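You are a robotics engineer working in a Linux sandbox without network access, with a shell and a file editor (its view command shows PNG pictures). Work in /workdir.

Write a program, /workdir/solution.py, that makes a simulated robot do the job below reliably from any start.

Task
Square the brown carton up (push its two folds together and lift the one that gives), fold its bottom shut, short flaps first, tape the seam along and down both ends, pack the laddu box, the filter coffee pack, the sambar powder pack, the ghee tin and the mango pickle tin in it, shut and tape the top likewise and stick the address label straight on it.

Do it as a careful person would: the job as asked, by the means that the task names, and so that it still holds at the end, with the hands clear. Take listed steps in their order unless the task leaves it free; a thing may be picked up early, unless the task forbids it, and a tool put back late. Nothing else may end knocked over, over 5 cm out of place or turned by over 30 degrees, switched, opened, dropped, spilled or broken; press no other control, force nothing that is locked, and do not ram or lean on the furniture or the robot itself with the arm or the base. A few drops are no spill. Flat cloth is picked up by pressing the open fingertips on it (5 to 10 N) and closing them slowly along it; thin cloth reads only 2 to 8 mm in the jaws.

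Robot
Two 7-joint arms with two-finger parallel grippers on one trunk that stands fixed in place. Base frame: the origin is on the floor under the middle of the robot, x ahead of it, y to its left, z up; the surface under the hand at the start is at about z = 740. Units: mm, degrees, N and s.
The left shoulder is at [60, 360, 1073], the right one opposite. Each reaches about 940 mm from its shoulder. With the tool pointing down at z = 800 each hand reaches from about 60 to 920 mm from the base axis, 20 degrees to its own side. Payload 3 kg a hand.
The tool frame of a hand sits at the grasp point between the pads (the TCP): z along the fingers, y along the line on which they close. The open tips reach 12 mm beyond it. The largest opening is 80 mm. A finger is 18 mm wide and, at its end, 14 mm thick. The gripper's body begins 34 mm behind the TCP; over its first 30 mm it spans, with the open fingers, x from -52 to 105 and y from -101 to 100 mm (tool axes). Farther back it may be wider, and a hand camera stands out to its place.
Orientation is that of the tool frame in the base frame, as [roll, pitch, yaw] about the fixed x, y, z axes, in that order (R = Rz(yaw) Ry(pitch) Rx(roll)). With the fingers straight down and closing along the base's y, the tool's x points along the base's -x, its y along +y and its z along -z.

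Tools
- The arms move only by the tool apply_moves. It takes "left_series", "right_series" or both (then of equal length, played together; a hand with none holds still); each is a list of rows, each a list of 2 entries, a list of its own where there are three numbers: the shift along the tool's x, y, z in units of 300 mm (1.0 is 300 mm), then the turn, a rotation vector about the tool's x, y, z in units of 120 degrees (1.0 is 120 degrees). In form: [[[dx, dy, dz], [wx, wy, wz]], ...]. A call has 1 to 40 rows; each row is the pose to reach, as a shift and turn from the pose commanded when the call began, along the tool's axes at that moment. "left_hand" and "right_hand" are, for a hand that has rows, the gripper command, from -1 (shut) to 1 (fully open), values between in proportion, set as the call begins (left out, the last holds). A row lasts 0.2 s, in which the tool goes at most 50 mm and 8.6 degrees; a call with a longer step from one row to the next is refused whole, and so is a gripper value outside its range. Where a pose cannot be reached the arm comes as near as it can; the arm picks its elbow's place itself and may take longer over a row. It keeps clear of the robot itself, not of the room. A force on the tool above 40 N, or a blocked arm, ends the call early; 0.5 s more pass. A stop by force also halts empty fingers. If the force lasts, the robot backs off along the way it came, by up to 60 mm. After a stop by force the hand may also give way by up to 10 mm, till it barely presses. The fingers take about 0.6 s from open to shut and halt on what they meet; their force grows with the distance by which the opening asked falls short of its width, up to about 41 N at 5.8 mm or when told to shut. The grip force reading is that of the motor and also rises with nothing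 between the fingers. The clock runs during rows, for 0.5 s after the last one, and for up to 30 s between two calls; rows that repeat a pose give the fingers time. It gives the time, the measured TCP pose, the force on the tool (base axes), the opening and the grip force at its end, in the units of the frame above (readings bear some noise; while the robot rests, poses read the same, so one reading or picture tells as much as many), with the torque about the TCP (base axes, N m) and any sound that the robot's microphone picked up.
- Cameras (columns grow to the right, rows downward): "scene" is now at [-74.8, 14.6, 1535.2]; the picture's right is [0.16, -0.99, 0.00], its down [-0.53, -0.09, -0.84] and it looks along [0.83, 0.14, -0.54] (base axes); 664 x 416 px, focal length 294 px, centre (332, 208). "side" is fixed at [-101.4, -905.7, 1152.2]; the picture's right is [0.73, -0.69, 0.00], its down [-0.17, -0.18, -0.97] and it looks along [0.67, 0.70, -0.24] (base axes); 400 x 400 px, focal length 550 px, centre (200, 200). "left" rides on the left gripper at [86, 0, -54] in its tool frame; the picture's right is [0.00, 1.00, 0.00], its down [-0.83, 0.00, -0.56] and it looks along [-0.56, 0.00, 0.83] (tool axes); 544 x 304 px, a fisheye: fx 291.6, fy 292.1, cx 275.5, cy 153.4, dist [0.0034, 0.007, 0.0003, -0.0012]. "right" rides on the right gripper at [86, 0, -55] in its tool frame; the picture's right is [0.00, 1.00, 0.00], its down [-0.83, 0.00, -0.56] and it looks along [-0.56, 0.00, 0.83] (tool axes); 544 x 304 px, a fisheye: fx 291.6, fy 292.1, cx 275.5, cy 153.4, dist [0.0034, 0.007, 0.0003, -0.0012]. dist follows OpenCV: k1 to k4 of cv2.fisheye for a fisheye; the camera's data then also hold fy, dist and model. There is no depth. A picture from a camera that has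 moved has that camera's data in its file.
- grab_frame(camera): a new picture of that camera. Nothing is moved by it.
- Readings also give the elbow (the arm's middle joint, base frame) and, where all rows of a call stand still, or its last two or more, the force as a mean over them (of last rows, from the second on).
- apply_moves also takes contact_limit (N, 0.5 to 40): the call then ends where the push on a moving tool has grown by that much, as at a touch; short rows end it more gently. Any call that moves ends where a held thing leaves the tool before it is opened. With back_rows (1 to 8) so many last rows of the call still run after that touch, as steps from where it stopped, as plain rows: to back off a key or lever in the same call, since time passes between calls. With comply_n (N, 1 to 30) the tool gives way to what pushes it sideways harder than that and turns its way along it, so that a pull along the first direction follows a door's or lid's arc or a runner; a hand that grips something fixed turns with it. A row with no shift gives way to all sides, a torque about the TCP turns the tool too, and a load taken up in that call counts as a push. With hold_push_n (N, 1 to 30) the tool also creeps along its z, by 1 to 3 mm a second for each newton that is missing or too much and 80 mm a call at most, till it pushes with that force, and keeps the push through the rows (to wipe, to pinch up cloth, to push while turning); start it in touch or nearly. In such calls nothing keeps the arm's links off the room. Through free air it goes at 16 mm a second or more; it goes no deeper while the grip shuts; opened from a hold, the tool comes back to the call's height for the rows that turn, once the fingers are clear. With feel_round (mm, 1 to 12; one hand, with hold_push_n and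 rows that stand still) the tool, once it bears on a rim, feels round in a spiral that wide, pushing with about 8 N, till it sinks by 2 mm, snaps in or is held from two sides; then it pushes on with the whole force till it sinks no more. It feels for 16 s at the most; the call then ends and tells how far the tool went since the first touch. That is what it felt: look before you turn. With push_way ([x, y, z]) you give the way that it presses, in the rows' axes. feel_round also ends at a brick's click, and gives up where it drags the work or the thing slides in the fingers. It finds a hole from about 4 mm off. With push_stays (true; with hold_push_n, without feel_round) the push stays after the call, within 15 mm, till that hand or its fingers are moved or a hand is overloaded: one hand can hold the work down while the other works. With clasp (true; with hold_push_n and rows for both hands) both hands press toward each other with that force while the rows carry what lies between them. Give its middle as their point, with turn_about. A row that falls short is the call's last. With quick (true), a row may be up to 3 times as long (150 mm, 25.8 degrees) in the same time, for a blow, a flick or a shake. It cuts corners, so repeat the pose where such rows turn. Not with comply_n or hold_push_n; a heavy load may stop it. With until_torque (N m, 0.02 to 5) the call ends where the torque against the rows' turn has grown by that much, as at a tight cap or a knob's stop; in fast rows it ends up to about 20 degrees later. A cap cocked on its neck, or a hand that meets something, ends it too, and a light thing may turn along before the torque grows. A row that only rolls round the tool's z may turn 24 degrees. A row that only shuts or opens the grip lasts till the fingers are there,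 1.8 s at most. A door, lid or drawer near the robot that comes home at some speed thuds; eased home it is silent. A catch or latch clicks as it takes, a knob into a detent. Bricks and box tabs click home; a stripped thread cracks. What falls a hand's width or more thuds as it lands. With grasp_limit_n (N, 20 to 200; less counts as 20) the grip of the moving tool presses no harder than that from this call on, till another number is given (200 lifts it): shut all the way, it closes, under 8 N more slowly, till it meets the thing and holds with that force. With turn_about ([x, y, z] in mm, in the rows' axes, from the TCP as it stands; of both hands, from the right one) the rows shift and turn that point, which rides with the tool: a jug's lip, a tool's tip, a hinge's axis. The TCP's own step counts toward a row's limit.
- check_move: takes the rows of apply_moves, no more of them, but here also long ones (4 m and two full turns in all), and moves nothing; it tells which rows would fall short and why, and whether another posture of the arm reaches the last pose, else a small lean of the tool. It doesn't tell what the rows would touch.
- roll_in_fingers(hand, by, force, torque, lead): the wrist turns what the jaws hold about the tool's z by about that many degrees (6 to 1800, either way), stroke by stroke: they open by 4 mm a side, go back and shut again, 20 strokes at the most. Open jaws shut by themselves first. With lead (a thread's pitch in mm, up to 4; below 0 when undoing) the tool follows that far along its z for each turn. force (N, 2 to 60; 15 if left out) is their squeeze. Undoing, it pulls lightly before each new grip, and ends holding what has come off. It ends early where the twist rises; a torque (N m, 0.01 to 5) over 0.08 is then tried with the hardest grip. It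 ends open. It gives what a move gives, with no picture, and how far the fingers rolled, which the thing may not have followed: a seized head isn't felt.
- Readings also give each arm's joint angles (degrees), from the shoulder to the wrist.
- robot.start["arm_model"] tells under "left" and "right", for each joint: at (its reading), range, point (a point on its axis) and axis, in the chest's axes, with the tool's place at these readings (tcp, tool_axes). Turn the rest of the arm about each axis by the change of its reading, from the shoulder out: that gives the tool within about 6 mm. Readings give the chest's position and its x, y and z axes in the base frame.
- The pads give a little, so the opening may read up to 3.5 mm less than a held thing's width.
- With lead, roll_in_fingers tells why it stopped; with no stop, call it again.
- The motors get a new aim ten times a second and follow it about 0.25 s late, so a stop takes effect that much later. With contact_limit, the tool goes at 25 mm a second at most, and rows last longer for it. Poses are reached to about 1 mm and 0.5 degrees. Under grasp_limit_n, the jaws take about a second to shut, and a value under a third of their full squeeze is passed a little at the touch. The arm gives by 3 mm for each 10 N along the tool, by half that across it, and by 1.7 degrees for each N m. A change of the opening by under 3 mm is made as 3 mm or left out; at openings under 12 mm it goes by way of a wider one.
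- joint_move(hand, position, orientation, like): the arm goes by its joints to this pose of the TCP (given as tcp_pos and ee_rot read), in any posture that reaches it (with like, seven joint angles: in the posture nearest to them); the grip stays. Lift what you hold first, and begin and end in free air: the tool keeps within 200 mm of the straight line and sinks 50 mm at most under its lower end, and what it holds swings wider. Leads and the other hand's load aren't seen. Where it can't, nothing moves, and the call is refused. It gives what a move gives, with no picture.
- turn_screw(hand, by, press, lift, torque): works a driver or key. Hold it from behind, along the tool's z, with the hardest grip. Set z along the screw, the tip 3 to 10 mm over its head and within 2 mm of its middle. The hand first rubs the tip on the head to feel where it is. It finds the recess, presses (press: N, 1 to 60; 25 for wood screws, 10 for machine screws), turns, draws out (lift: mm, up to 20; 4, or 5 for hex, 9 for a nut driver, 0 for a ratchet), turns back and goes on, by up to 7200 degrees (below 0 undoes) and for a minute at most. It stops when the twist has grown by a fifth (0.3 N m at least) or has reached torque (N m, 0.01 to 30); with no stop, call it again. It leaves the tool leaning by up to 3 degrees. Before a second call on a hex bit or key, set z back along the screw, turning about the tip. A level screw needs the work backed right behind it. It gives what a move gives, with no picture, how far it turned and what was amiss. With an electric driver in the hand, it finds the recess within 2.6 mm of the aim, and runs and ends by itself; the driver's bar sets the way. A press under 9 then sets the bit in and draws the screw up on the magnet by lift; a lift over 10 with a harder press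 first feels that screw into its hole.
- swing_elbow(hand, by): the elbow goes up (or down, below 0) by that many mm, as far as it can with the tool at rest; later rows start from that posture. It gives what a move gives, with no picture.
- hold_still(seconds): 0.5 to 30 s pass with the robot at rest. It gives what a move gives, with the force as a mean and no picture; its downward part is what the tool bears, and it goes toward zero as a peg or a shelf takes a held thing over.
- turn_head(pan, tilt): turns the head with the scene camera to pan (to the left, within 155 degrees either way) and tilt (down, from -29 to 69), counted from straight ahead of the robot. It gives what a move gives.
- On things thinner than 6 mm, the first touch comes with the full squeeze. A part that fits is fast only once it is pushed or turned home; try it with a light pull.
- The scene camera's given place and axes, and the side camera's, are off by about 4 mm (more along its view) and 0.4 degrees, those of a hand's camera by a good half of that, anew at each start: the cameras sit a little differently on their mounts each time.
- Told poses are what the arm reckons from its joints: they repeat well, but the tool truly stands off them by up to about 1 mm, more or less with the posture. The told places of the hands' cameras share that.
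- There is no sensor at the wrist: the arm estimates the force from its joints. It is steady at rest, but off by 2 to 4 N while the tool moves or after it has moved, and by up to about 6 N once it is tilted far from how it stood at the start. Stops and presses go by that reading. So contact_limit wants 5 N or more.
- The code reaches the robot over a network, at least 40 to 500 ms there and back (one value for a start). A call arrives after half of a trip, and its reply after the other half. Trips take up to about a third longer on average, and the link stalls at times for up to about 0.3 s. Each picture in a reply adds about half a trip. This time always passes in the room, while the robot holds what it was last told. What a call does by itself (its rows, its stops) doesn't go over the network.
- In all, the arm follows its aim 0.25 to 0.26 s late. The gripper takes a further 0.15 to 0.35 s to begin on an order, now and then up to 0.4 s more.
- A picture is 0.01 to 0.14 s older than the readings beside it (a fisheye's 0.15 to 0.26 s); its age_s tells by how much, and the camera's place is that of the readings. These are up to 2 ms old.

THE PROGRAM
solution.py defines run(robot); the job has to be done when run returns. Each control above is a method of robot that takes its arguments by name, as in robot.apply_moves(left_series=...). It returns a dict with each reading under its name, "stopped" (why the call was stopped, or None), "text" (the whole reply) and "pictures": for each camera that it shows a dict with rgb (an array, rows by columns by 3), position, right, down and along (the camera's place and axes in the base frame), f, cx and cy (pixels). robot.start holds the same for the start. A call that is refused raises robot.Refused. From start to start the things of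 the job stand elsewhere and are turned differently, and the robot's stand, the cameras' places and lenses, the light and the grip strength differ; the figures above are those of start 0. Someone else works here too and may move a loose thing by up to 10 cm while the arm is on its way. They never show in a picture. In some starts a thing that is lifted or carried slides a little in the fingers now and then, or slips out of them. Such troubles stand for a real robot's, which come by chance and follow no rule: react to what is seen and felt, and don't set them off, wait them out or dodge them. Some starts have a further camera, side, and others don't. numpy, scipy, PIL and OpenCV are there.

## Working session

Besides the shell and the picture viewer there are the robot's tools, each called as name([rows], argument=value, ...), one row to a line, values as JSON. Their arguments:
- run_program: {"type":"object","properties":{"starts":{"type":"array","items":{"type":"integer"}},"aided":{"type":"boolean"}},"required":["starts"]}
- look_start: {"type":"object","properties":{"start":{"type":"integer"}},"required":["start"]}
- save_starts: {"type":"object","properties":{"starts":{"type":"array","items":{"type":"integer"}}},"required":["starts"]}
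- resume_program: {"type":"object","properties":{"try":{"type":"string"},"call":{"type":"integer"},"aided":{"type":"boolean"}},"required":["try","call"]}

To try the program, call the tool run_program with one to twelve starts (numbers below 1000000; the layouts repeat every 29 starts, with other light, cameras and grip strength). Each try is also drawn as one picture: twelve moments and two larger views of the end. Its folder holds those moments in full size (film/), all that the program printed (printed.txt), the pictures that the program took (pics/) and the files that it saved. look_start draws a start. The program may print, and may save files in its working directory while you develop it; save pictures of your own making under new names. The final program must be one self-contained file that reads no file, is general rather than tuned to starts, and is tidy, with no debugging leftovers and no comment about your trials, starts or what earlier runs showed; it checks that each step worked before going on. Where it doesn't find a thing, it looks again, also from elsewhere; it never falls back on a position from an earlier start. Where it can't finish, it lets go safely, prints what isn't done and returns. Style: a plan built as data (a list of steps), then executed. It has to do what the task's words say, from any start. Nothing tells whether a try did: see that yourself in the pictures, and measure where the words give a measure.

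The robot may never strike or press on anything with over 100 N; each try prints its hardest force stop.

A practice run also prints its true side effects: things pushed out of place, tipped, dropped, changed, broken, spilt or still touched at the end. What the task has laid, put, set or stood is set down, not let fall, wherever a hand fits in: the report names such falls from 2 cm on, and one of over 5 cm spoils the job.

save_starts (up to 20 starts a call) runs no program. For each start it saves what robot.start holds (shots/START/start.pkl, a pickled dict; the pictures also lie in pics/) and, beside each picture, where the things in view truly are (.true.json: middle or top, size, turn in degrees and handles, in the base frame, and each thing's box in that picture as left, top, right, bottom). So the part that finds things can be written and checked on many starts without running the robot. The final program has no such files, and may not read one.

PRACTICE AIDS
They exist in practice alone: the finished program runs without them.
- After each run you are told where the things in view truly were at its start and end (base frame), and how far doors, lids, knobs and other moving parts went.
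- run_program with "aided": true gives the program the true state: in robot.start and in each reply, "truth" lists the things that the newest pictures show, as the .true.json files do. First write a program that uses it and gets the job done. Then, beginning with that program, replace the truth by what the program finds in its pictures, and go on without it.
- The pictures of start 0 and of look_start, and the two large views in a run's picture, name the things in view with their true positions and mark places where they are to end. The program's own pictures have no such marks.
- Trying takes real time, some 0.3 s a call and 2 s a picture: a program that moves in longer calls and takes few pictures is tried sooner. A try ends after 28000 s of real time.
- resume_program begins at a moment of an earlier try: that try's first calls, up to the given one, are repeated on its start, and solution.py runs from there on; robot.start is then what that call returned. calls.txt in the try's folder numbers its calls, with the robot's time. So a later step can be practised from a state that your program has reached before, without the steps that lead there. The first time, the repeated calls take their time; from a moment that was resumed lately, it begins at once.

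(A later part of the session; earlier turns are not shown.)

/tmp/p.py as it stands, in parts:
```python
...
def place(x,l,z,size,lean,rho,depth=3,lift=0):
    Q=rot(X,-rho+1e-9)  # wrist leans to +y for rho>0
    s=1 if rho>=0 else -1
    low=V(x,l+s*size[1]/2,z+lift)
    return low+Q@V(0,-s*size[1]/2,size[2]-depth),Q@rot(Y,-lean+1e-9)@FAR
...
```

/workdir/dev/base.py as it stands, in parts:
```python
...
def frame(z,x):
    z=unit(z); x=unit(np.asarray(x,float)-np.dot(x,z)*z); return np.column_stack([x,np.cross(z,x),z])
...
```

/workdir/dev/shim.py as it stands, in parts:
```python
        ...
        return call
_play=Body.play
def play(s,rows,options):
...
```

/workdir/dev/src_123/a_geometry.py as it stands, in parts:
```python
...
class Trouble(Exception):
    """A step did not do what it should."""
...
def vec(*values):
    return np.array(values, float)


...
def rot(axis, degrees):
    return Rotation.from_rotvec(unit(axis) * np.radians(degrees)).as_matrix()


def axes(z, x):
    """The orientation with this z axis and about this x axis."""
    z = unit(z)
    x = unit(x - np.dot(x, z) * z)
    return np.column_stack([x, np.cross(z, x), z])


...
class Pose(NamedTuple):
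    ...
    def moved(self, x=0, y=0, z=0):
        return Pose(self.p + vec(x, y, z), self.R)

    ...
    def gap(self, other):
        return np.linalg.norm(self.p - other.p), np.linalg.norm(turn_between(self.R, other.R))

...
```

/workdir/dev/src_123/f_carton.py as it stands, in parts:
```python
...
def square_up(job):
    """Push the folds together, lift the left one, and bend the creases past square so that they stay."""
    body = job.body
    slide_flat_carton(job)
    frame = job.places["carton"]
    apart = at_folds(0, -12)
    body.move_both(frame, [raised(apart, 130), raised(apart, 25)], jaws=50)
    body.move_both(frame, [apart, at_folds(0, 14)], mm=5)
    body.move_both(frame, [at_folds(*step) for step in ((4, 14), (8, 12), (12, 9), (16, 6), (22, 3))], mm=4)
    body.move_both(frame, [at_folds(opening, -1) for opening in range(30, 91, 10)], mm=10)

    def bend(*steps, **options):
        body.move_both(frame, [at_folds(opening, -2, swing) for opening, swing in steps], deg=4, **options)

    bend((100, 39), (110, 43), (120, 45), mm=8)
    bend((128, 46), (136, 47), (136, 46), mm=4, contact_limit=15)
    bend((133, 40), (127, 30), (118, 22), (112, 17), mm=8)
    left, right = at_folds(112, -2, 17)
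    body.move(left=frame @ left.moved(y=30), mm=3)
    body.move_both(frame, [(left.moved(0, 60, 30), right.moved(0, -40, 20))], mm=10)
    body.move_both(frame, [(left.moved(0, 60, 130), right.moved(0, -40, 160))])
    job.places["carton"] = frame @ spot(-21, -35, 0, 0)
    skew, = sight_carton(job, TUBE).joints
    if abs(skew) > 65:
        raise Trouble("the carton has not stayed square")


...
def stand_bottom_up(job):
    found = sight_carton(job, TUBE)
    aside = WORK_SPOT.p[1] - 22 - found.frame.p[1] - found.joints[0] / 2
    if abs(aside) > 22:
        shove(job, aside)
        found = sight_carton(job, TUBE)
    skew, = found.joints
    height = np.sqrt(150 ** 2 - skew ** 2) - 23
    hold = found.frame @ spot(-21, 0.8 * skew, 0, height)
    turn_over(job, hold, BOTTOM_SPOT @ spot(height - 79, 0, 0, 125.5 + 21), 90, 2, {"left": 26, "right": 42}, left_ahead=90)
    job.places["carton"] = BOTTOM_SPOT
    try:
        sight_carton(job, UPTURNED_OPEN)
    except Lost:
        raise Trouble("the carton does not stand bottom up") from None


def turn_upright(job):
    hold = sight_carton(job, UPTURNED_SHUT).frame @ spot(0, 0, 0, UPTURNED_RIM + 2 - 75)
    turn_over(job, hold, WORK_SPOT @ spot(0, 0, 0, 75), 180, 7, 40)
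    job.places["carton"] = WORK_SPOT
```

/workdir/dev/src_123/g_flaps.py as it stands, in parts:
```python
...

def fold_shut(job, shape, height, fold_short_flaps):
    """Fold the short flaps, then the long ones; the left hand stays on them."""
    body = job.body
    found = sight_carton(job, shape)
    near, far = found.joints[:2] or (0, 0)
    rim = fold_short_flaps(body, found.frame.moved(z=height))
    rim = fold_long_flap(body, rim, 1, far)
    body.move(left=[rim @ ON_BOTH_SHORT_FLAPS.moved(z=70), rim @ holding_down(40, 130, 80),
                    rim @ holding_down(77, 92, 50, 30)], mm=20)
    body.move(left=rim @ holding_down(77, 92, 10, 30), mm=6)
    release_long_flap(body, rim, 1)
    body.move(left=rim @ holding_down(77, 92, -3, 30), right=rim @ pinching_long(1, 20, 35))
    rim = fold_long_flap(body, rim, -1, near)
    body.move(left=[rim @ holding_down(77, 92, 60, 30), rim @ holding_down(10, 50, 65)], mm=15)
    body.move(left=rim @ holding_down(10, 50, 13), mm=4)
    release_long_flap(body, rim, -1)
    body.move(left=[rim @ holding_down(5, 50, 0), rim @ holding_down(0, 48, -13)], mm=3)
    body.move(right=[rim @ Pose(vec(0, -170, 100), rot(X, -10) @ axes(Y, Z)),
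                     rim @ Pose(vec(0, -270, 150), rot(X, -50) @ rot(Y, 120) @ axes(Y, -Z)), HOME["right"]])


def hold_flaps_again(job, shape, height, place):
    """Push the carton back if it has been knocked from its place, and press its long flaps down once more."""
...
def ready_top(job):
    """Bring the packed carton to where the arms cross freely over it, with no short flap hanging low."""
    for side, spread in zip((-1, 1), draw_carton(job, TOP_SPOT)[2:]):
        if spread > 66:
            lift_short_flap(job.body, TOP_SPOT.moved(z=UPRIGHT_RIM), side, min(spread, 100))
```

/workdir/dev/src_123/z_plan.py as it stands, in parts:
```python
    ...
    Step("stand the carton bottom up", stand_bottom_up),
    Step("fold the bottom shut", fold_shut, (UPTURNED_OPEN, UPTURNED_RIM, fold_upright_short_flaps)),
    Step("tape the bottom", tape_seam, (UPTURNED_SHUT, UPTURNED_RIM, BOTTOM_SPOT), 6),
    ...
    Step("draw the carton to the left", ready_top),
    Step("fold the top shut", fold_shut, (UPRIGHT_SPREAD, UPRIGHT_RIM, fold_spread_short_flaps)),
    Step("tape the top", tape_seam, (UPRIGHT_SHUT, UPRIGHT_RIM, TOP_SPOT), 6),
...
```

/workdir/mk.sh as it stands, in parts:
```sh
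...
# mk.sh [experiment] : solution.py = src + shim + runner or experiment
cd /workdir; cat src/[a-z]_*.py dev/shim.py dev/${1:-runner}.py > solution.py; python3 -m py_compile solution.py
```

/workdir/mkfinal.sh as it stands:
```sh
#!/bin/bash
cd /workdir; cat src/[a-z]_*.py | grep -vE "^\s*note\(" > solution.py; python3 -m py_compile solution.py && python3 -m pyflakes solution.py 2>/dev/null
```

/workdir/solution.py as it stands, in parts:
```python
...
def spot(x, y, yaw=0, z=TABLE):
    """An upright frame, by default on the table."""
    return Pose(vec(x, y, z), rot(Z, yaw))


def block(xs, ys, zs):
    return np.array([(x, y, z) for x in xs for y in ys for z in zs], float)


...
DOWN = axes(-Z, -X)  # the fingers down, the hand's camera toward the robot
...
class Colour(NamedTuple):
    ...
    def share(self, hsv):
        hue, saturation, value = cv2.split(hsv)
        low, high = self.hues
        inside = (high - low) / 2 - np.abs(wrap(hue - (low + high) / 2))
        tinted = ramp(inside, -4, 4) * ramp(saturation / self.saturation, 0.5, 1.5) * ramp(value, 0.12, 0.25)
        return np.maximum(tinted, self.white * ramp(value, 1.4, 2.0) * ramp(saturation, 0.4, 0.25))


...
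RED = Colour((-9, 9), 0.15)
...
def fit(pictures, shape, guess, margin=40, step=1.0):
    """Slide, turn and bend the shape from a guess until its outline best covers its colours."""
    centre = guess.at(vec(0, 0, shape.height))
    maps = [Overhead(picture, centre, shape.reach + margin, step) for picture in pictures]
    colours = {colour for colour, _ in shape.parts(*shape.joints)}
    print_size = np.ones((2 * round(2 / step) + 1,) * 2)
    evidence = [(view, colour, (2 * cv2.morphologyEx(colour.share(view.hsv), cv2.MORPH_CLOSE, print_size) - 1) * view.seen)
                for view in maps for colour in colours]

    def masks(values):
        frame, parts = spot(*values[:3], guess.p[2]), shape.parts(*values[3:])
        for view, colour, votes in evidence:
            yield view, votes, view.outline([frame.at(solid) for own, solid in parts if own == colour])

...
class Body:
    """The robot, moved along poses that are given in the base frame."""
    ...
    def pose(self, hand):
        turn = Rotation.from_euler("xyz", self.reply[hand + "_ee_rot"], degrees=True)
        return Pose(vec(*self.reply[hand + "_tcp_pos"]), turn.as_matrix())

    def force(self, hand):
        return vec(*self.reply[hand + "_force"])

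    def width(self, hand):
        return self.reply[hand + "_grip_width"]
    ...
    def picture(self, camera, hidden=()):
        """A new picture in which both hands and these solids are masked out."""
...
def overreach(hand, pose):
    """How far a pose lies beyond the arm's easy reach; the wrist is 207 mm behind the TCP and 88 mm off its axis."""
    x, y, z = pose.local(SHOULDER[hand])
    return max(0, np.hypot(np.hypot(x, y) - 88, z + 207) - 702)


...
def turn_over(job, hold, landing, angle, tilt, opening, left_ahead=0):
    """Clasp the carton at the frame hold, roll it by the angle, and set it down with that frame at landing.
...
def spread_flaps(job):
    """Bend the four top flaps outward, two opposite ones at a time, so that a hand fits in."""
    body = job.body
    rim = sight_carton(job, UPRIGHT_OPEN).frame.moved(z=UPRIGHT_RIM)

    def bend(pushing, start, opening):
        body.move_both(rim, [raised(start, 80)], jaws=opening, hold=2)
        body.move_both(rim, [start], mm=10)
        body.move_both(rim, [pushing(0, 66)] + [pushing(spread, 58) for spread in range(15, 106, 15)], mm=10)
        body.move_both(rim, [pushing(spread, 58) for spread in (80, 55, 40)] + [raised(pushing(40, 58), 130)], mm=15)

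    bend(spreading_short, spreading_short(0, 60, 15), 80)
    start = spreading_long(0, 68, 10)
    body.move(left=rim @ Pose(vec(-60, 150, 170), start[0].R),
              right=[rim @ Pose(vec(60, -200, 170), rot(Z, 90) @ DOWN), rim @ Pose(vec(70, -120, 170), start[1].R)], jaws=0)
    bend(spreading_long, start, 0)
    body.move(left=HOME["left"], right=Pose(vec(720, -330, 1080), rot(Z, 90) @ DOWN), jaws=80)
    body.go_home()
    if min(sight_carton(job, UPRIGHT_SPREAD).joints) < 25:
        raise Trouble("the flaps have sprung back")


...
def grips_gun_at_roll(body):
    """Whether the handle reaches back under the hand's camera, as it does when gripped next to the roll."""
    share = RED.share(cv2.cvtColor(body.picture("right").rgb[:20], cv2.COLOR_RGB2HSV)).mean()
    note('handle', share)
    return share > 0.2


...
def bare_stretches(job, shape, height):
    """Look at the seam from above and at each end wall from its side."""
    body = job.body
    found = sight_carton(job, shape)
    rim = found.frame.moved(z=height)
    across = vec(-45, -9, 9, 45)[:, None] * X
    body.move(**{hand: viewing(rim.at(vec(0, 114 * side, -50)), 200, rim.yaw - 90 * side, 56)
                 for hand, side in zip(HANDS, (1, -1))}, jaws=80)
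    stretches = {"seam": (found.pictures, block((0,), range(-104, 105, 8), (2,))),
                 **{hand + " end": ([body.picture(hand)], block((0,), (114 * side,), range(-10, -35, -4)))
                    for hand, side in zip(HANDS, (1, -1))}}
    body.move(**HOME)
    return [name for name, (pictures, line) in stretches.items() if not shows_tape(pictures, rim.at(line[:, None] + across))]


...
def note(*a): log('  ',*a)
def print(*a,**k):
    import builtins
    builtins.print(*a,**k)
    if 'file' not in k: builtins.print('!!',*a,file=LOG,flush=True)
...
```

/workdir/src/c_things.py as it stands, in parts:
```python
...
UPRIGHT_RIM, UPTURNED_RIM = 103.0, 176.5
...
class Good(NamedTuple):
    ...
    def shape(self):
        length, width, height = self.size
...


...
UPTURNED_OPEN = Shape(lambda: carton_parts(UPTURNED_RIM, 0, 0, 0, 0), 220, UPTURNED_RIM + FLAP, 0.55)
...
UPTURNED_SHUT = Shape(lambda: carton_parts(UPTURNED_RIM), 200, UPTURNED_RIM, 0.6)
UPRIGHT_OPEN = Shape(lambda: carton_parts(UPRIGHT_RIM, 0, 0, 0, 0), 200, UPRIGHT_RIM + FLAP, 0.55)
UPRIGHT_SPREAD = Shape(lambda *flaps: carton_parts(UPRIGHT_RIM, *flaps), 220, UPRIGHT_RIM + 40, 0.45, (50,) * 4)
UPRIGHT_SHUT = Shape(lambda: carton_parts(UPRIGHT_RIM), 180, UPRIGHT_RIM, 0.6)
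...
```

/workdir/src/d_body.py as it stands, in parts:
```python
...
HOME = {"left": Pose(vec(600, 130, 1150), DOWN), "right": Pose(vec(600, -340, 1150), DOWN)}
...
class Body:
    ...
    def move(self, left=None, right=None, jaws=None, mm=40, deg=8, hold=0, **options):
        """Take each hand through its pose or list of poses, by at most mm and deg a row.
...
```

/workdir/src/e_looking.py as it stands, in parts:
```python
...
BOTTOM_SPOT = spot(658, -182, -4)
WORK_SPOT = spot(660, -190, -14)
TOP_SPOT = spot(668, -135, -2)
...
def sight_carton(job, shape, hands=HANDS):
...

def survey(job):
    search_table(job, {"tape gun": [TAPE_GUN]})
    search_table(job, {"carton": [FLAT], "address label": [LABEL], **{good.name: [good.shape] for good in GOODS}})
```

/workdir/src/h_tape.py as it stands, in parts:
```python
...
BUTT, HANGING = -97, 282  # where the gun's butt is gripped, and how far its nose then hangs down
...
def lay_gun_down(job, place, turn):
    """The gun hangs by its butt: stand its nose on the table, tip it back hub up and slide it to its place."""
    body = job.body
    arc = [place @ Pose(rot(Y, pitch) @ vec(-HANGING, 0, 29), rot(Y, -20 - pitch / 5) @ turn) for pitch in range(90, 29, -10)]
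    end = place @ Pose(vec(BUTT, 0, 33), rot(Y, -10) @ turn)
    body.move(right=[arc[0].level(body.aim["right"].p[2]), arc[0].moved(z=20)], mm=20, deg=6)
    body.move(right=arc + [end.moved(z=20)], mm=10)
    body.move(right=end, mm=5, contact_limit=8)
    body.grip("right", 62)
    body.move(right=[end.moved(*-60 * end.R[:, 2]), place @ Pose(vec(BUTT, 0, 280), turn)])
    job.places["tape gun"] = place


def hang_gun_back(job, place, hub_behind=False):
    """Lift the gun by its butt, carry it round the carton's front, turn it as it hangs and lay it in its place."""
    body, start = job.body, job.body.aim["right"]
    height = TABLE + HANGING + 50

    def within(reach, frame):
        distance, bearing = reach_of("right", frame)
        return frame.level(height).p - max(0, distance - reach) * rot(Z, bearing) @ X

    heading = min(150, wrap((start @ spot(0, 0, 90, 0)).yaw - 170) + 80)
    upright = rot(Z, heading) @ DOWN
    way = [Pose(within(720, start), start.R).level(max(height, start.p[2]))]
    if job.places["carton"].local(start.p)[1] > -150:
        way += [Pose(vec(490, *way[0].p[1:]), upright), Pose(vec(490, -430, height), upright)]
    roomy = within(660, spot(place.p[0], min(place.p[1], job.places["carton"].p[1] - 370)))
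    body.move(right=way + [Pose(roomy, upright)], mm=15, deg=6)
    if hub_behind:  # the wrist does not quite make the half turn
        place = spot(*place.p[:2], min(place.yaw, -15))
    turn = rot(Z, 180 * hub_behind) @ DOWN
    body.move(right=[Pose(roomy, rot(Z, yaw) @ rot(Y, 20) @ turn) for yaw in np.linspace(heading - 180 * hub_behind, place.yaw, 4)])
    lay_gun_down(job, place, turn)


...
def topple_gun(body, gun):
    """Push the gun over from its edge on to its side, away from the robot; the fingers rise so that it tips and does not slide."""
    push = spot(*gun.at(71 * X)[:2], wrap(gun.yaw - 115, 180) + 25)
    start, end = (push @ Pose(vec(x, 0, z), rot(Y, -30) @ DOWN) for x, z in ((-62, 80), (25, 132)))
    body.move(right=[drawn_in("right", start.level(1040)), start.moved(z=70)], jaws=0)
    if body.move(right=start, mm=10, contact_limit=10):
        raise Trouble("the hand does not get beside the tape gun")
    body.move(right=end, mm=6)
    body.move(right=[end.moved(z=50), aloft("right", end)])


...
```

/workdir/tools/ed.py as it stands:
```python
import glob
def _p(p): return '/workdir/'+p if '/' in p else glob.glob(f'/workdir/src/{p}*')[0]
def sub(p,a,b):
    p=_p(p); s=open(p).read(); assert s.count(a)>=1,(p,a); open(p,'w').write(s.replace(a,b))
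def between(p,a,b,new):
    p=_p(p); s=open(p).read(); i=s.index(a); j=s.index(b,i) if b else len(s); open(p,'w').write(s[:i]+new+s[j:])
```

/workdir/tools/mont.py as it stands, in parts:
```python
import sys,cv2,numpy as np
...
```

```bash
cd /workdir; awk '/^#(39[0-9]|4[0-9][0-9]) /{p=1} /^#50[0-9] /{p=0} p' runs/131_start208/log.txt | grep -v " J[lr] " | cut -c1-170 | sed -n '8,75p'
```

```text
=== tape the top @396 t=843 real=974
#397 (lF[6,-2,15]) R[631,-192,1045] | C[751,-138,792]-4 lw=88 
   see UPRIGHT_SHUT [672,-131] -3.5  m0.99 s0.71 err[-2.3  1.2] 0.5 
#399 (lF[6,0,16]) R[709,-463,972] | C[751,-138,792]-4 lw=88 
   see TAPE_GUN [734,-474] -7.1  m0.91 s0.86  
#401 (lF[5,0,16]) R[723,-473,804] w50.4 | C[751,-138,792]-4 lw=88 
#402 (lF[6,-1,16]) R[722,-472,774] | C[751,-138,792]-4 lw=88 
#403 (lF[6,-1,15]) R[743,-475,770] | C[751,-138,792]-4 lw=88 red[773,-466,769]-7 
#404 (lF[6,-1,15]) R[743,-475,769] w22.0 g37 | C[751,-138,792]-4 lw=88 red[775,-461,769]-7 
   handle 0.53311765
#406 (lF[6,-1,15]) R[743,-475,793] F[1,-2,-4] w22.0 | C[751,-138,792]-4 lw=88 red[775,-461,793]-7 
#407 (lF[-2,-2,9]) R[720,-470,872] e[0,0,-74]/102 w0.0 q[-17,38,11,93,-18,56,-44] | C[751,-138,792]-4 btf=84 ftf=82 lw=88 red[728,-468,769]31 stopped in row 11 (right han
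!! Trouble in 'tape the top': the arm stopped: stopped in row 11 (right hand): the held thing left the tool; the commanded pose is now the measured one
#410 (lF[-2,-1,8]) R[720,-470,872] w0.0 g28 | C[751,-138,792]-4 btf=84 ftf=81 lw=88 
#411 L[679,-81,864] F[-2,-1,8] w80.0 | C[751,-138,792]-4 btf=84 ftf=81 lw=88 
#412 L[680,-81,1046] e[1,0,-4]/0 | C[751,-138,792]-4 btf=49 ftf=47 lw=88 
#413 R[721,-470,872] w14.0 | C[751,-138,792]-4 btf=49 ftf=47 lw=88 
#414 R[721,-470,1050] | C[751,-138,792]-4 btf=49 ftf=47 lw=88 
#419 L[600,130,1150] w80.0 R[600,-340,1150] w80.0 | C[751,-138,792]-4 btf=49 ftf=47 lw=88 
#422 L[634,-2,1033] R[634,-260,1032] | C[751,-138,792]-4 btf=49 ftf=47 lw=88 
   see UPRIGHT_SHUT [673,-134] -3.5  m0.80 s1.00 err[-1.  -1.8] 0.5 
#425 L[676,-82,937] w80.0 R[600,-341,1150] w80.0 | C[751,-138,792]-4 btf=49 ftf=47 lw=88 
#426 L[678,-82,859] e[2,2,10]/0 F[-3,5,18] | C[751,-138,792]-4 lw=88 
#427 (lF[-4,4,20]) R[634,-193,1045] | C[751,-138,792]-4 lw=88 
   see UPRIGHT_SHUT [672,-131] -3.3  m0.99 s0.70 err[-2.1  1.7] 0.7 
#429 (lF[-3,4,18]) R[674,-507,972] | C[751,-138,792]-4 lw=88 
   see TAPE_GUN [705,-500] 31.2  m0.88 s1.00  
#431 (lF[-4,5,20]) R[694,-506,804] w50.0 | C[751,-138,792]-4 lw=88 
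#432 (lF[-3,4,18]) R[694,-505,774] | C[751,-138,792]-4 lw=88 
#433 (lF[-3,4,19]) R[712,-495,770] | C[751,-138,792]-4 lw=88 
#434 (lF[-3,4,19]) R[712,-494,770] w22.0 g37 | C[751,-138,792]-4 lw=88 red[729,-464,769]31 
   handle 0.64996916
#436 (lF[-2,4,18]) R[713,-495,796] F[0,0,6] w21.6 | C[751,-138,792]-4 lw=88 
#437 (lF[-3,3,19]) R[720,-470,945] F[0,-1,-4] w21.6 | C[751,-138,792]-4 lw=88 red[721,-493,910]140t72 
#438 (lF[-4,5,20]) R[663,-289,974] w21.6 | C[751,-138,792]-4 lw=88 red[687,-310,945]-120t87 
   handle 0.2550996
#440 (lF[-4,5,19]) R[665,-269,973] e[0,-4,0]/2 F[0,-8,-3] w21.6 | C[751,-138,792]-4 lw=88 red[688,-291,946]-111t87 
#441 (lF[-4,5,19]) R[665,-268,992] e[0,-4,-1]/2 F[0,-6,-5] w21.6 | C[751,-138,792]-4 lw=88 red[688,-291,965]-107t88 
#442 (lF[-3,3,19]) R[663,-283,973] w21.6 | C[751,-138,792]-4 lw=88 red[687,-305,945]-113t88 
#443 (lF[-3,3,19]) R[664,-264,973] e[0,-3,0]/2 F[0,-8,-4] w22.0 | C[751,-138,792]-4 lw=88 red[688,-287,946]-105t88 
#444 (lF[-3,3,19]) R[665,-264,992] e[0,-3,-1]/2 F[0,-7,-5] w22.0 | C[751,-138,792]-4 lw=88 red[688,-288,965]-104t88 
#445 (lF[-2,3,19]) R[663,-283,972] w21.6 | C[751,-138,792]-4 lw=88 red[687,-305,943]-112t88 
#446 (lF[-3,3,19]) R[665,-260,973] e[0,-4,0]/2 F[1,-7,-4] w22.4 | C[751,-138,792]-4 lw=88 red[688,-284,946]-104t88 
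#447 (lF[-3,3,19]) R[665,-260,993] e[1,-4,-1]/2 F[0,-6,-4] w22.4 | C[751,-138,792]-4 lw=88 red[689,-284,965]-103t88 
#448 (lF[-2,4,19]) R[663,-284,973] w21.6 | C[751,-138,792]-4 lw=88 red[687,-305,943]-112t88 
#449 (lF[-3,3,19]) R[665,-256,973] e[0,-3,0]/2 F[0,-9,-4] w22.8 | C[751,-138,792]-4 lw=88 red[688,-281,946]-101t89 
#450 (lF[-3,3,19]) R[665,-256,993] e[0,-3,-1]/2 F[1,-6,-5] w22.8 | C[751,-138,792]-4 lw=88 red[688,-281,965]-102t89 
#451 (lF[-3,3,20]) R[663,-283,973] w21.6 | C[751,-138,792]-4 lw=88 red[687,-305,942]-112t88 
!! Trouble in 'tape the top': the tape does not take on the end wall
#454 (lF[-3,3,19]) R[663,-283,973] w21.6 g37 | C[751,-138,792]-4 lw=88 
#455 L[678,-82,859] e[2,2,10]/0 F[-3,3,19] w79.2 | C[751,-138,792]-4 lw=88 
#456 L[676,-84,1050] | C[751,-138,792]-4 btf=49 ftf=48 lw=88 
#457 R[664,-283,1063] F[1,-2,-4] w21.6 | C[751,-138,792]-4 btf=49 ftf=48 lw=88 red[687,-305,1032]-113t88 
#458 L[600,479,1150] | C[751,-138,792]-4 btf=49 ftf=48 lw=88 
#459 R[662,-302,1197] F[0,0,-5] w21.6 | C[751,-138,792]-4 btf=49 ftf=48 red[672,-332,1166]-142t88 
   handle 0.26443425
#461 R[735,-475,794] e[1,-1,5]/0 F[-2,1,9] w21.6 | C[751,-138,792]-4 btf=49 ftf=48 red[770,-462,769]-7 
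#462 R[736,-475,794] e[1,-1,28]/0 w21.6 q[0,42,-8,107,22,13,-19] | C[751,-138,792]-4 btf=49 ftf=48 stopped in row 3 (right hand): the force on the tool changed by as much
#463 R[735,-475,794] w49.6 | C[751,-138,792]-4 btf=49 ftf=48 
#464 R[720,-472,1024] | C[751,-138,792]-4 btf=49 ftf=48 
#467 L[634,-2,1032] R[633,-259,1033] | C[751,-138,792]-4 btf=49 ftf=48 lw=88 
   see UPRIGHT_SHUT [673,-136] -3.5  m0.80 s1.00 err[-1. -3.] 0.5 
#470 L[676,-84,936] w80.0 R[600,-340,1150] w79.6 | C[751,-138,792]-4 btf=49 ftf=48 lw=88 
#471 L[678,-84,859] e[2,2,10]/0 F[-2,2,17] | C[751,-138,792]-4 lw=88 
#472 (lF[-2,0,17]) R[635,-196,1045] | C[751,-138,792]-4 lw=88 
   see UPRIGHT_SHUT [671,-133] -3.5  m0.99 s0.71 err[-2.7 -0.6] 0.5 
#474 (lF[-2,0,17]) R[708,-460,972] | C[751,-138,792]-4 lw=88 
   see TAPE_GUN [733,-471] -7.1  m0.89 s0.99  
```

```bash
cd /workdir; grep -h "^   handle" runs/1[0-3]*/log.txt | awk '{printf "%.2f\n",int($2*20)/20}' | sort | uniq -c | tr '\n' ';'; echo; grep -H "^   handle 0.[0-3]" runs/1[0-3]*/log.txt | cut -c6-50 | tr '\n' ' '; python3 tools/mont.py v/a.png 3 0.9 runs/131_start208/p435_right.png runs/131_start208/p439_right.png runs/131_start208/p460_right.png $(ls runs/131_start208/p*_left.png | tail -1) $(ls runs/131_start208/p*_right.png | tail -1) $(ls runs/131_start208/p*_scene.png | tail -1)
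```

```text
      7 0.00;      2 0.20;     10 0.25;     31 0.30;     27 0.35;     36 0.40;     26 0.45;     17 0.50;     24 0.55;     98 0.60;     54 0.65;
100_start92/log.txt:   handle 0.24355051 101_start92/log.txt:   handle 0.26834372 104_start92/log.txt:   handle 0.0004968719 104_start92/log.txt:   handle 0.0 104_start92/log.txt:   handle 0.010422299 104_start92/log.txt:   handle 0.010345959 104_start92/log.txt:   handle 0.010609834 106_start92/log.txt:   handle 0.0040291757 106_start92/log.txt:   handle 0.0 106_start92/log.txt:   handle 0.3187137 106_start92/log.txt:   handle 0.31826288 108_start100/log.txt:   handle 0.34256876 108_start100/log.txt:   handle 0.33623266 110_start87/log.txt:   handle 0.380482 110_start87/log.txt:   handle 0.32351533 111_start116/log.txt:   handle 0.3438821 111_start116/log.txt:   handle 0.3800242 111_start116/log.txt:   handle 0.33154112 111_start116/log.txt:   handle 0.36766475 111_start120/log.txt:   handle 0.3739224 111_start120/log.txt:   handle 0.3481443 111_start121/log.txt:   handle 0.32164618 111_start121/log.txt:   handle 0.39985612 111_start121/log.txt:   handle 0.3381853 111_start122/log.txt:   handle 0.36791548 111_start122/log.txt:   handle 0.3794396 111_start123/log.txt:   handle 0.3717401 111_start124/log.txt:   handle 0.28918815 111_start124/log.txt:   handle 0.38003302 114_start117/log.txt:   handle 0.35633516 114_start117/log.txt:   handle 0.32224137 114_start118/log.txt:   handle 0.38348582 114_start124/log.txt:   handle 0.26828274 114_start124/log.txt:   handle 0.39036506 114_start124/log.txt:   handle 0.38808927 114_start150/log.txt:   handle 0.3453046 114_start150/log.txt:   handle 0.30908987 114_start150/log.txt:   handle 0.3019764 114_start150/log.txt:   handle 0.3035032 114_start178/log.txt:   handle 0.37838507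 114_start178/log.txt:   handle 0.32935247 123_start119/log.txt:   handle 0.26658154 123_start121/log.txt:   handle 0.38147843 123_start121/log.txt:   handle 0.3443118 123_start129/log.txt:   handle 0.37626815 123_start129/log.txt:   handle 0.34628406 123_start130/log.txt:   handle 0.24913864 123_start130/log.txt:   handle 0.37892896 131_start203/log.txt:   handle 0.30644184 131_start203/log.txt:   handle 0.3378058 131_start205/log.txt:   handle 0.37766913 131_start205/log.txt:   handle 0.3448837 131_start205/log.txt:   handle 0.3504816 131_start205/log.txt:   handle 0.37721002 131_start206/log.txt:   handle 0.3083729 131_start206/log.txt:   handle 0.39482075 131_start206/log.txt:   handle 0.2950536 131_start207/log.txt:   handle 0.3911483 131_start208/log.txt:   handle 0.37687054 131_start208/log.txt:   handle 0.37995416 131_start208/log.txt:   handle 0.2550996 131_start208/log.txt:   handle 0.26443425 131_start209/log.txt:   handle 0.26464498 131_start209/log.txt:   handle 0.33848834 131_start210/log.txt:   handle 0.30671787 131_start210/log.txt:   handle 0.3250909 131_start210/log.txt:   handle 0.3185854 131_start213/log.txt:   handle 0.3192278 131_start213/log.txt:   handle 0.2649231 131_start213/log.txt:   handle 0.3556264 131_start213/log.txt:   handle 0.34070313 131_start215/log.txt:   handle 0.34942538 131_start215/log.txt:   handle 0.3755028 131_start216/log.txt:   handle 0.35058275 131_start216/log.txt:   handle 0.30103943 131_start216/log.txt:   handle 0.31149256 131_start216/log.txt:   handle 0.27754655 
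```

View /workdir/v/a.png

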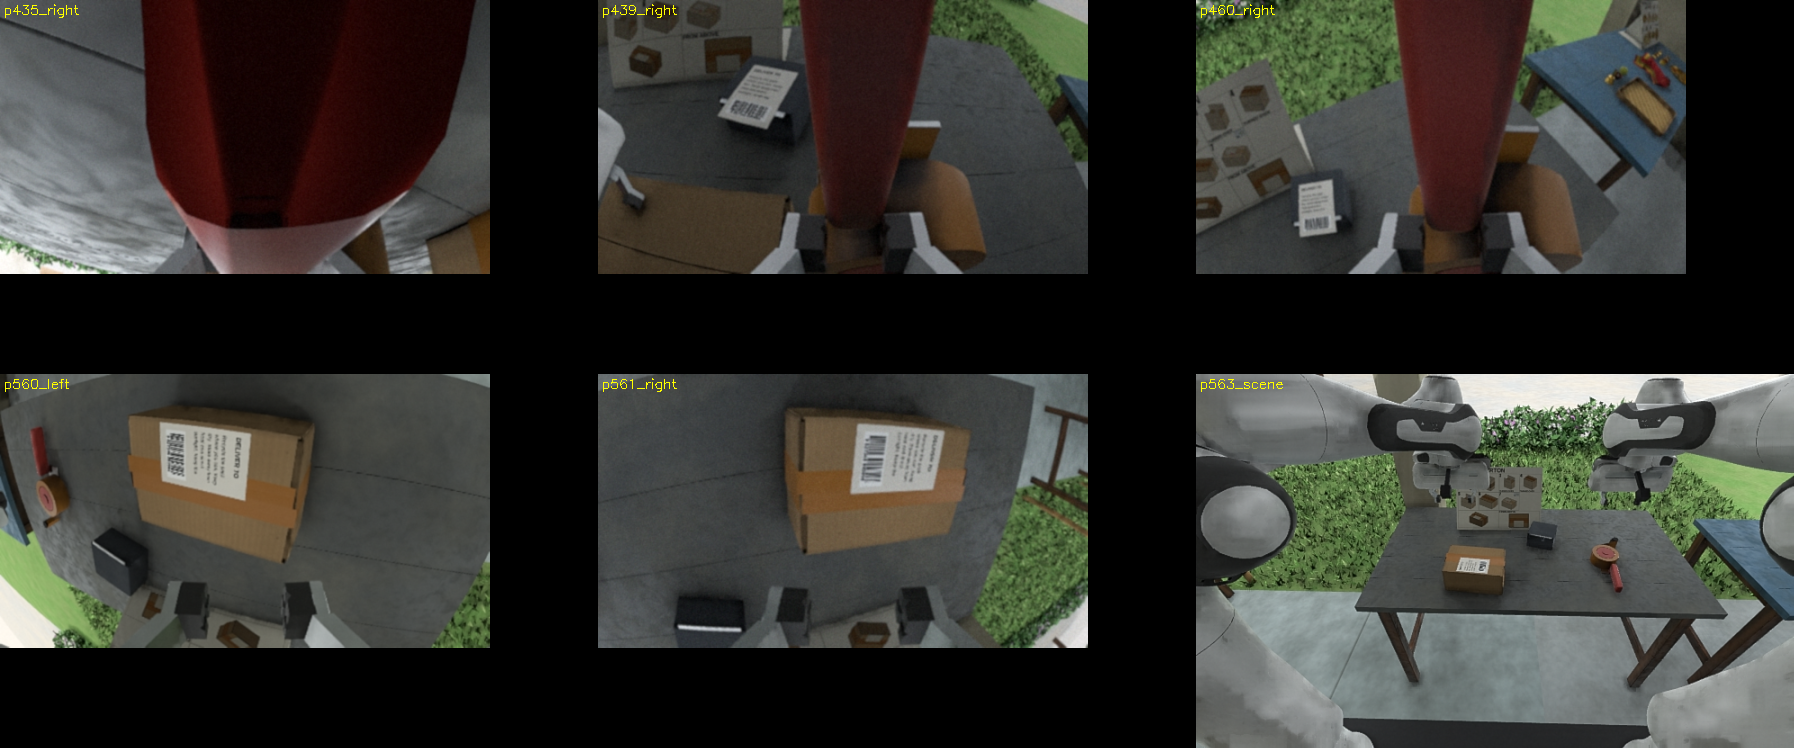

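```bash
cd /workdir; ls v | head -40; ls runs/131_start208 | grep -E "p5[0-3]"; python3 - <<'EOF'
import cv2,numpy as np,glob
a=cv2.imread('runs/131_start208/p439_right.png')[0:110,0:230]
b=cv2.imread('runs/131_start208/p460_right.png')[50:260,0:150]
c=cv2.imread(sorted(glob.glob('runs/131_start208/p*_scene.png'))[-1])[95:180,220:330]
ims=[cv2.resize(i,None,fx=600/i.shape[0],fy=600/i.shape[0],interpolation=cv2.INTER_CUBIC) for i in (b,c)]
cv2.imwrite('v/a.png',np.hstack(ims))
EOF
```

```text
a.png
b.png
c.png
lay.png
log.txt
m.png
t1.py
t2.py
t3.py
p501_right.json
p501_right.png
p510_left.json
p510_left.png
p511_right.json
p511_right.png
p513_left.json
p513_left.png
p514_right.json
p514_right.png
p517_left.json
p517_left.png
p518_right.json
p518_right.png
p523_left.json
p523_left.png
p524_right.json
p524_right.png
p527_right.json
p527_right.png
p535_right.json
p535_right.png
```

View /workdir/v/a.png

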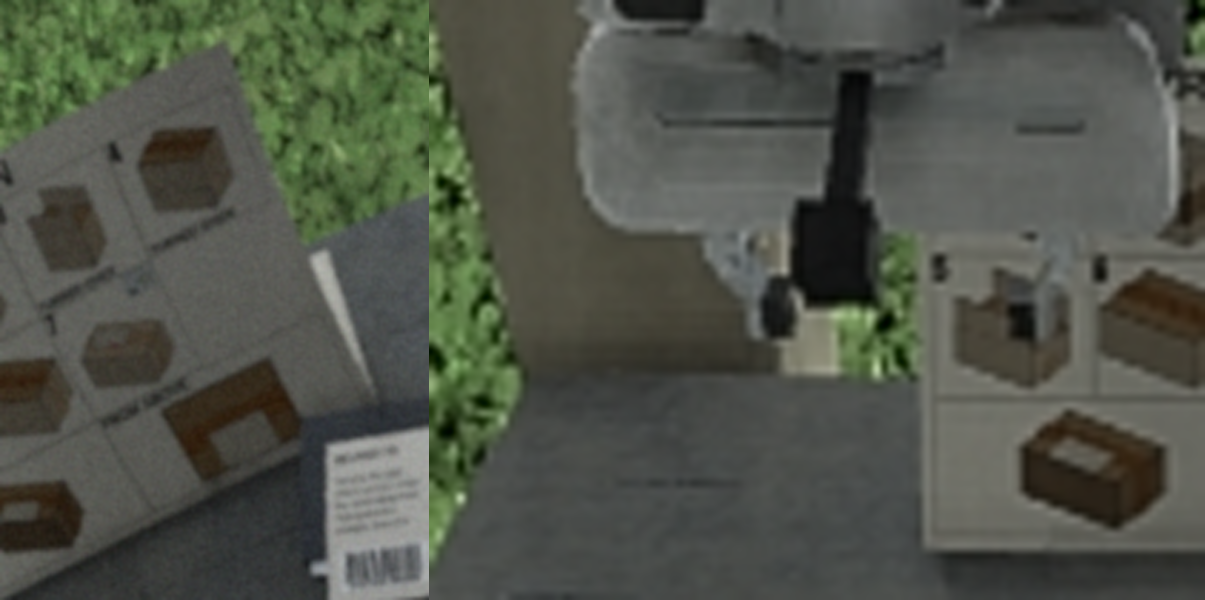

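```bash
cd /workdir; for R in runs/114_* runs/131_* runs/111_*; do L=$R/log.txt; echo -n "${R#runs/} "; for k in "tape the bottom" "spread the top" "fold the top" "tape the top"; do grep -A12 "=== $k" $L | grep -m1 " see " | awk '{printf "%s %s %s %s | ",$3,$4,($5~/^\[/?$6:$5),($5~/^\[/?$7:$6)}'; done; echo; done; awk 'length>125{print FILENAME":"FNR": "length}' src/*.py
```

```text
114_start116 [654,-190] -5.1 m0.97 s0.74 | [659,-191] -14.1 m0.79 s1.00 | [671,-135] -4.7 m0.83 s0.98 | [673,-136] -2.0 m0.99 s0.73 | 
114_start117 [659,-169] -4.8 m0.98 s0.73 | [661,-188] -15.1 m0.75 s1.00 | [671,-131] -6.6 m0.80 s0.98 | [676,-133] -4.6 m0.99 s0.73 | 
114_start118 [664,-192] -4.0 m0.98 s0.73 | 
114_start123 [659,-183] -5.0 m0.95 s0.74 | [662,-193] -14.5 m0.77 s1.00 | [673,-139] -5.2 m0.82 s0.98 | [675,-134] -3.2 m0.97 s0.70 | 
114_start124 [663,-175] -5.6 m0.97 s0.72 | [663,-191] -14.9 m0.75 s1.00 | [676,-133] -6.0 m0.81 s0.99 | [683,-133] -4.0 m0.98 s0.71 | 
114_start125 [660,-179] -6.1 m0.95 s0.75 | [661,-191] -14.6 m0.77 s1.00 | [673,-136] -5.7 m0.81 s0.98 | [679,-134] -4.0 m0.97 s0.71 | 
114_start129 [661,-175] -6.0 m0.96 s0.73 | [663,-192] -14.8 m0.78 s1.00 | [674,-136] -7.1 m0.85 s0.99 | [678,-135] -5.9 m0.97 s0.71 | 
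114_start150 [656,-179] -4.9 m0.97 s0.73 | [660,-189] -14.4 m0.76 s1.00 | [670,-133] -4.7 m0.83 s0.98 | [675,-133] -2.9 m0.98 s0.72 | 
114_start178 [653,-194] -6.2 m0.96 s0.75 | [658,-194] -14.4 m0.77 s1.00 | [668,-140] -4.1 m0.84 s0.97 | [669,-138] -3.1 m0.98 s0.71 | 
131_start203 [662,-188] -4.4 m0.98 s0.72 | [666,-192] -14.8 m0.78 s1.00 | [678,-136] -5.3 m0.84 s0.99 | [685,-140] -2.9 m0.99 s0.74 | 
131_start205 [660,-183] -2.8 m0.97 s0.73 | [664,-189] -14.3 m0.78 s1.00 | [678,-133] -5.7 m0.82 s0.99 | [683,-136] -4.2 m0.99 s0.74 | 
131_start206 [652,-179] -4.8 m0.97 s0.74 | [660,-191] -15.0 m0.74 s1.00 | [672,-136] -5.0 m0.80 s0.99 | [673,-133] -4.1 m0.98 s0.71 | 
131_start207 [657,-181] -5.5 m0.96 s0.75 | [659,-192] -14.3 m0.79 s1.00 | [670,-138] -4.4 m0.84 s0.97 | [671,-135] -2.2 m0.98 s0.71 | 
131_start208 [655,-170] -5.2 m0.98 s0.73 | [659,-189] -14.7 m0.77 s1.00 | [670,-133] -4.9 m0.84 s0.98 | [672,-131] -3.5 m0.99 s0.71 | 
131_start209 [657,-185] -5.7 m0.97 s0.73 | [659,-190] -14.5 m0.76 s1.00 | [673,-134] -4.8 m0.82 s0.98 | [679,-129] -3.6 m0.98 s0.70 | 
131_start210 [652,-184] -3.7 m0.97 s0.76 | [658,-192] -14.4 m0.75 s1.00 | [670,-135] -4.0 m0.82 s0.98 | [670,-135] -1.7 m0.99 s0.72 | 
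131_start213 [645,-181] -4.8 m0.97 s0.79 | [658,-193] -12.9 m0.77 s1.00 | [670,-137] -2.4 m0.79 s0.98 | [671,-134] -0.9 m0.99 s0.70 | 
131_start215 [656,-177] -5.5 m0.97 s0.74 | [658,-190] -14.5 m0.77 s1.00 | [672,-135] -4.5 m0.84 s0.98 | [672,-132] -3.0 m0.98 s0.71 | 
131_start216 [656,-194] -5.1 m0.98 s0.74 | [660,-193] -14.5 m0.80 s1.00 | [673,-138] -5.3 m0.82 s0.99 | [679,-137] -3.3 m0.99 s0.72 | 
111_start116 [658,-189] -4.9 m0.98 s0.75 | 
111_start117 [659,-167] -5.3 m0.98 s0.74 | [661,-187] -14.7 m0.75 s1.00 | [673,-131] -6.0 m0.81 s0.99 | [676,-132] -3.7 m0.99 s0.73 | 
111_start118 [671,-190] -3.5 m0.98 s0.73 | [667,-193] -16.1 m0.79 s1.00 | 
111_start119 [653,-181] -4.7 m0.96 s0.74 | [663,-192] -15.3 m0.75 s1.00 | [675,-134] -6.3 m0.79 s0.99 | [678,-133] -4.5 m0.98 s0.71 | 
111_start120 [656,-184] -6.0 m0.96 s0.73 | [660,-192] -14.1 m0.77 s1.00 | [672,-136] -4.8 m0.84 s0.99 | [675,-133] -2.6 m0.98 s0.70 | 
111_start121 [659,-184] -6.6 m0.97 s0.73 | [659,-191] -14.6 m0.77 s1.00 | [671,-137] -6.3 m0.84 s0.98 | [674,-136] -3.3 m0.98 s0.72 | 
111_start122 [659,-189] -3.7 m0.98 s0.75 | [663,-194] -14.5 m0.80 s1.00 | [674,-138] -4.9 m0.85 s0.98 | [677,-140] -2.3 m0.99 s0.73 | 
111_start123 [656,-191] -5.4 m0.93 s0.73 | [663,-193] -14.5 m0.75 s1.00 | 
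111_start124 [661,-178] -5.6 m0.97 s0.73 | 
111_start125 [661,-177] -5.0 m0.96 s0.75 | [662,-191] -14.5 m0.78 s1.00 | 
src/h_tape.py:67: 126
src/h_tape.py:96: 132
src/h_tape.py:143: 131
```

```bash
cd /workdir; cp -r src dev/src_131; cat > /tmp/e.py <<'EOF'
exec(open('tools/ed.py').read())
sub('e_looking','''def survey(job):''','''def expect_carton(job, place, shape, complaint):
    """See that a step has left the carton in this shape at about this place."""
    job.places["carton"] = place
    try:
        sight_carton(job, shape)
    except Lost:
        raise Trouble(complaint) from None


def survey(job):''')
sub('f_carton','''    job.places["carton"] = BOTTOM_SPOT
    try:
        sight_carton(job, UPTURNED_OPEN)
    except Lost:
        raise Trouble("the carton does not stand bottom up") from None
''','''    expect_carton(job, BOTTOM_SPOT, UPTURNED_OPEN, "the carton does not stand bottom up")
''')
sub('f_carton','''180, 7, 40)
    job.places["carton"] = WORK_SPOT
''','''180, 7, 40)
    expect_carton(job, WORK_SPOT, UPRIGHT_OPEN, "the carton does not stand upright")
''')
sub('f_carton','bend((128, 46), (136, 47), (136, 46), mm=4, contact_limit=15)','bend((128, 46), (136, 47), (136, 46), mm=2, contact_limit=15)')
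sub('g_flaps','def fold_shut(job, shape, height, fold_short_flaps):','def fold_shut(job, shape, shut, fold_short_flaps):')
sub('g_flaps','rim = fold_short_flaps(body, found.frame.moved(z=height))','rim = fold_short_flaps(body, found.frame.moved(z=shut.height))')
sub('g_flaps','''axes(Y, -Z)), HOME["right"]])
''','''axes(Y, -Z)), HOME["right"]])
    if sight_carton(job, shut, ["right"]).match < 0.85:
        raise Trouble("the flaps do not lie flat")
''')
sub('g_flaps','''side, min(spread, 100))
''','''side, min(spread, 100))
    if sight_carton(job, UPRIGHT_SPREAD).frame.gap(TOP_SPOT)[0] > 60:
        raise Trouble("the carton has not come along")
''')
sub('z_plan','(UPTURNED_OPEN, UPTURNED_RIM, fold_upright_short_flaps)','(UPTURNED_OPEN, UPTURNED_SHUT, fold_upright_short_flaps)')
sub('z_plan','(UPRIGHT_SPREAD, UPRIGHT_RIM, fold_spread_short_flaps)','(UPRIGHT_SPREAD, UPRIGHT_SHUT, fold_spread_short_flaps)')
sub('h_tape','''    arc = [place @ Pose(rot(Y, pitch) @ vec(-HANGING, 0, 29), rot(Y, -20 - pitch / 5) @ turn) for pitch in range(90, 29, -10)]''',
'''    arc = [place @ Pose(rot(Y, pitch) @ vec(-HANGING, 0, 29), rot(Y, -20 - pitch / 5) @ turn)
           for pitch in range(90, 29, -10)]''')
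sub('h_tape','''    body.move(right=[Pose(roomy, rot(Z, yaw) @ rot(Y, 20) @ turn) for yaw in np.linspace(heading - 180 * hub_behind, place.yaw, 4)])''',
'''    yaws = np.linspace(heading - 180 * hub_behind, place.yaw, 4)
    body.move(right=[Pose(roomy, rot(Z, yaw) @ rot(Y, 20) @ turn) for yaw in yaws])''')
sub('h_tape','''"""Push the gun over from its edge on to its side, away from the robot; the fingers rise so that it tips and does not slide."""''','''"""Push the gun over from its edge, away from the robot; the fingers rise, so that it tips rather than slides."""''')
EOF
python3 /tmp/e.py; awk 'length>120{print FILENAME":"FNR": "$0}' src/*.py; python3 -m pyflakes --version
```

```text
src/b_vision.py:129:     evidence = [(view, colour, (2 * cv2.morphologyEx(colour.share(view.hsv), cv2.MORPH_CLOSE, print_size) - 1) * view.seen)
src/d_body.py:11: HAND_OUTLINE = np.vstack([block((-33, 33), np.linspace(-106, 106, 9), (-34,)), block((-56, 70, 104), (-22, 22), (-34,))])
src/d_body.py:151:     return min((Pose(pose.p, rot(hinge, lean) @ pose.R) for lean in range(0, 51, 5)), key=lambda pose: overreach(hand, pose))
src/f_carton.py:90:     body.move(**{hand: [frame @ pushing.moved(y=distance + 25 * side), frame @ pushing.moved(0, distance + 45 * side, 200)]})
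src/f_carton.py:126:     turn_over(job, hold, BOTTOM_SPOT @ spot(height - 79, 0, 0, 125.5 + 21), 90, 2, {"left": 26, "right": 42}, left_ahead=90)
src/g_flaps.py:160:               right=[rim @ Pose(vec(60, -200, 170), rot(Z, 90) @ DOWN), rim @ Pose(vec(70, -120, 170), start[1].R)], jaws=0)
src/h_tape.py:236:     return [name for name, (pictures, line) in stretches.items() if not shows_tape(pictures, rim.at(line[:, None] + across))]
python3.13: No module named pyflakes
```

```bash
cd /workdir; cat > /tmp/e.py <<'EOF'
exec(open('tools/ed.py').read())
sub('b_vision','''    evidence = [(view, colour, (2 * cv2.morphologyEx(colour.share(view.hsv), cv2.MORPH_CLOSE, print_size) - 1) * view.seen)
''','''    evidence = [(view, colour, view.seen * (2 * cv2.morphologyEx(colour.share(view.hsv), cv2.MORPH_CLOSE, lettering) - 1))
''')
sub('b_vision','print_size = np.ones','lettering = np.ones')
sub('b_vision','''    evidence = [(view, colour, view.seen * (2 * cv2.morphologyEx(colour.share(view.hsv), cv2.MORPH_CLOSE, lettering) - 1))
                for view in maps for colour in colours]
''','''    evidence = [(view, colour,
                 view.seen * (2 * cv2.morphologyEx(colour.share(view.hsv), cv2.MORPH_CLOSE, lettering) - 1))
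                for view in maps for colour in colours]
''')
sub('d_body','np.linspace(-106, 106, 9), (-34,)), block(','np.linspace(-106, 106, 9), (-34,)),\n                          block(')
sub('d_body','''    return min((Pose(pose.p, rot(hinge, lean) @ pose.R) for lean in range(0, 51, 5)), key=lambda pose: overreach(hand, pose))''',
'''    leaning = [Pose(pose.p, rot(hinge, lean) @ pose.R) for lean in range(0, 51, 5)]
    return min(leaning, key=lambda pose: overreach(hand, pose))''')
sub('f_carton','distance + 25 * side), frame @ pushing','distance + 25 * side),\n                        frame @ pushing')
sub('f_carton','''    turn_over(job, hold, BOTTOM_SPOT @ spot(height - 79, 0, 0, 125.5 + 21), 90,''','''    landing = BOTTOM_SPOT @ spot(height - 79, 0, 0, 125.5 + 21)
    turn_over(job, hold, landing, 90,''')
sub('g_flaps','''    body.move(left=rim @ Pose(vec(-60, 150, 170), start[0].R),
              right=[rim @ Pose(vec(60, -200, 170), rot(Z, 90) @ DOWN), rim @ Pose(vec(70, -120, 170), start[1].R)], jaws=0)''',
'''    body.move(left=rim @ Pose(vec(-60, 150, 170), start[0].R), jaws=0,
              right=[rim @ Pose(vec(60, -200, 170), rot(Z, 90) @ DOWN), rim @ Pose(vec(70, -120, 170), start[1].R)])''')
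sub('h_tape','in stretches.items() if not shows_tape','in stretches.items()\n            if not shows_tape')
sub('h_tape','''    share = RED.share(cv2.cvtColor(body.picture("right").rgb[:20], cv2.COLOR_RGB2HSV)).mean()
    note('handle', share)
    return share > 0.2
''','''    return RED.share(cv2.cvtColor(body.picture("right").rgb[:20], cv2.COLOR_RGB2HSV)).mean() > 0.2
''')
EOF
python3 /tmp/e.py; awk 'length>120{print FILENAME":"FNR": "$0}' src/*.py; ./mkfinal.sh; cat > tools/lint.py <<'EOF'
import ast,collections,builtins,sys
src=open('/workdir/solution.py').read(); t=ast.parse(src)
loads=collections.Counter(n.id for n in ast.walk(t) if isinstance(n,ast.Name) and isinstance(n.ctx,ast.Load))
attrs=collections.Counter(n.attr for n in ast.walk(t) if isinstance(n,ast.Attribute) and isinstance(n.ctx,ast.Load))
defined=set(dir(builtins))
for n in ast.walk(t):
    if isinstance(n,(ast.FunctionDef,ast.ClassDef)):
        defined.add(n.name)
        if not loads[n.name] and not attrs[n.name] and not n.name.startswith('__'): print('unused def',n.name)
    if isinstance(n,ast.Name) and isinstance(n.ctx,ast.Store): defined.add(n.id)
    if isinstance(n,ast.arg): defined.add(n.arg)
    if isinstance(n,ast.alias): defined.add((n.asname or n.name).split('.')[0])
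    if isinstance(n,ast.ExceptHandler) and n.name: defined.add(n.name)
print('undefined',[k for k in loads if k not in defined])
for n in t.body:
    if isinstance(n,ast.Assign):
        for x in ast.walk(n.targets[0]):
            if isinstance(x,ast.Name) and not loads[x.id]: print('unused const',x.id)
for f in ast.walk(t):
    if isinstance(f,ast.FunctionDef):
        L={n.id for n in ast.walk(f) if isinstance(n,ast.Name) and isinstance(n.ctx,ast.Load)}
        for v in {n.id for n in ast.walk(f) if isinstance(n,ast.Name) and isinstance(n.ctx,ast.Store)}|{a.arg for a in f.args.args}:
            if v not in L and v not in('_','self'): print('unused local',f.name,v)
EOF
python3 tools/lint.py; wc solution.py; grep -n "note\|open(\|truth\|print(" solution.py
```

```text
unused def run
unused def force
undefined []
 1721  9402 77783 solution.py
1702:            print(f"Trouble in '{step.name}': {trouble}")
1709:                print(f"Trouble in letting go: {trouble}")
1719:            print("Not done: " + "; ".join(left.name for left in PLAN[index:]))
1721:    print("The carton is packed, taped and labelled.")
```

```bash
cd /workdir; cat > /tmp/e.py <<'EOF'
exec(open('tools/ed.py').read())
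sub('d_body','''    def force(self, hand):
        return vec(*self.reply[hand + "_force"])

''','')
sub('dev/shim.py','_play=Body.play','Body.force=lambda s,hand: vec(*s.reply[hand+"_force"])\n_play=Body.play')
EOF
python3 /tmp/e.py; ./mkfinal.sh; python3 tools/lint.py; cp solution.py dev/final_a.py; md5sum solution.py
```

```text
unused def run
undefined []
66584afeccc0b98b93b8724165d062c8  solution.py
```

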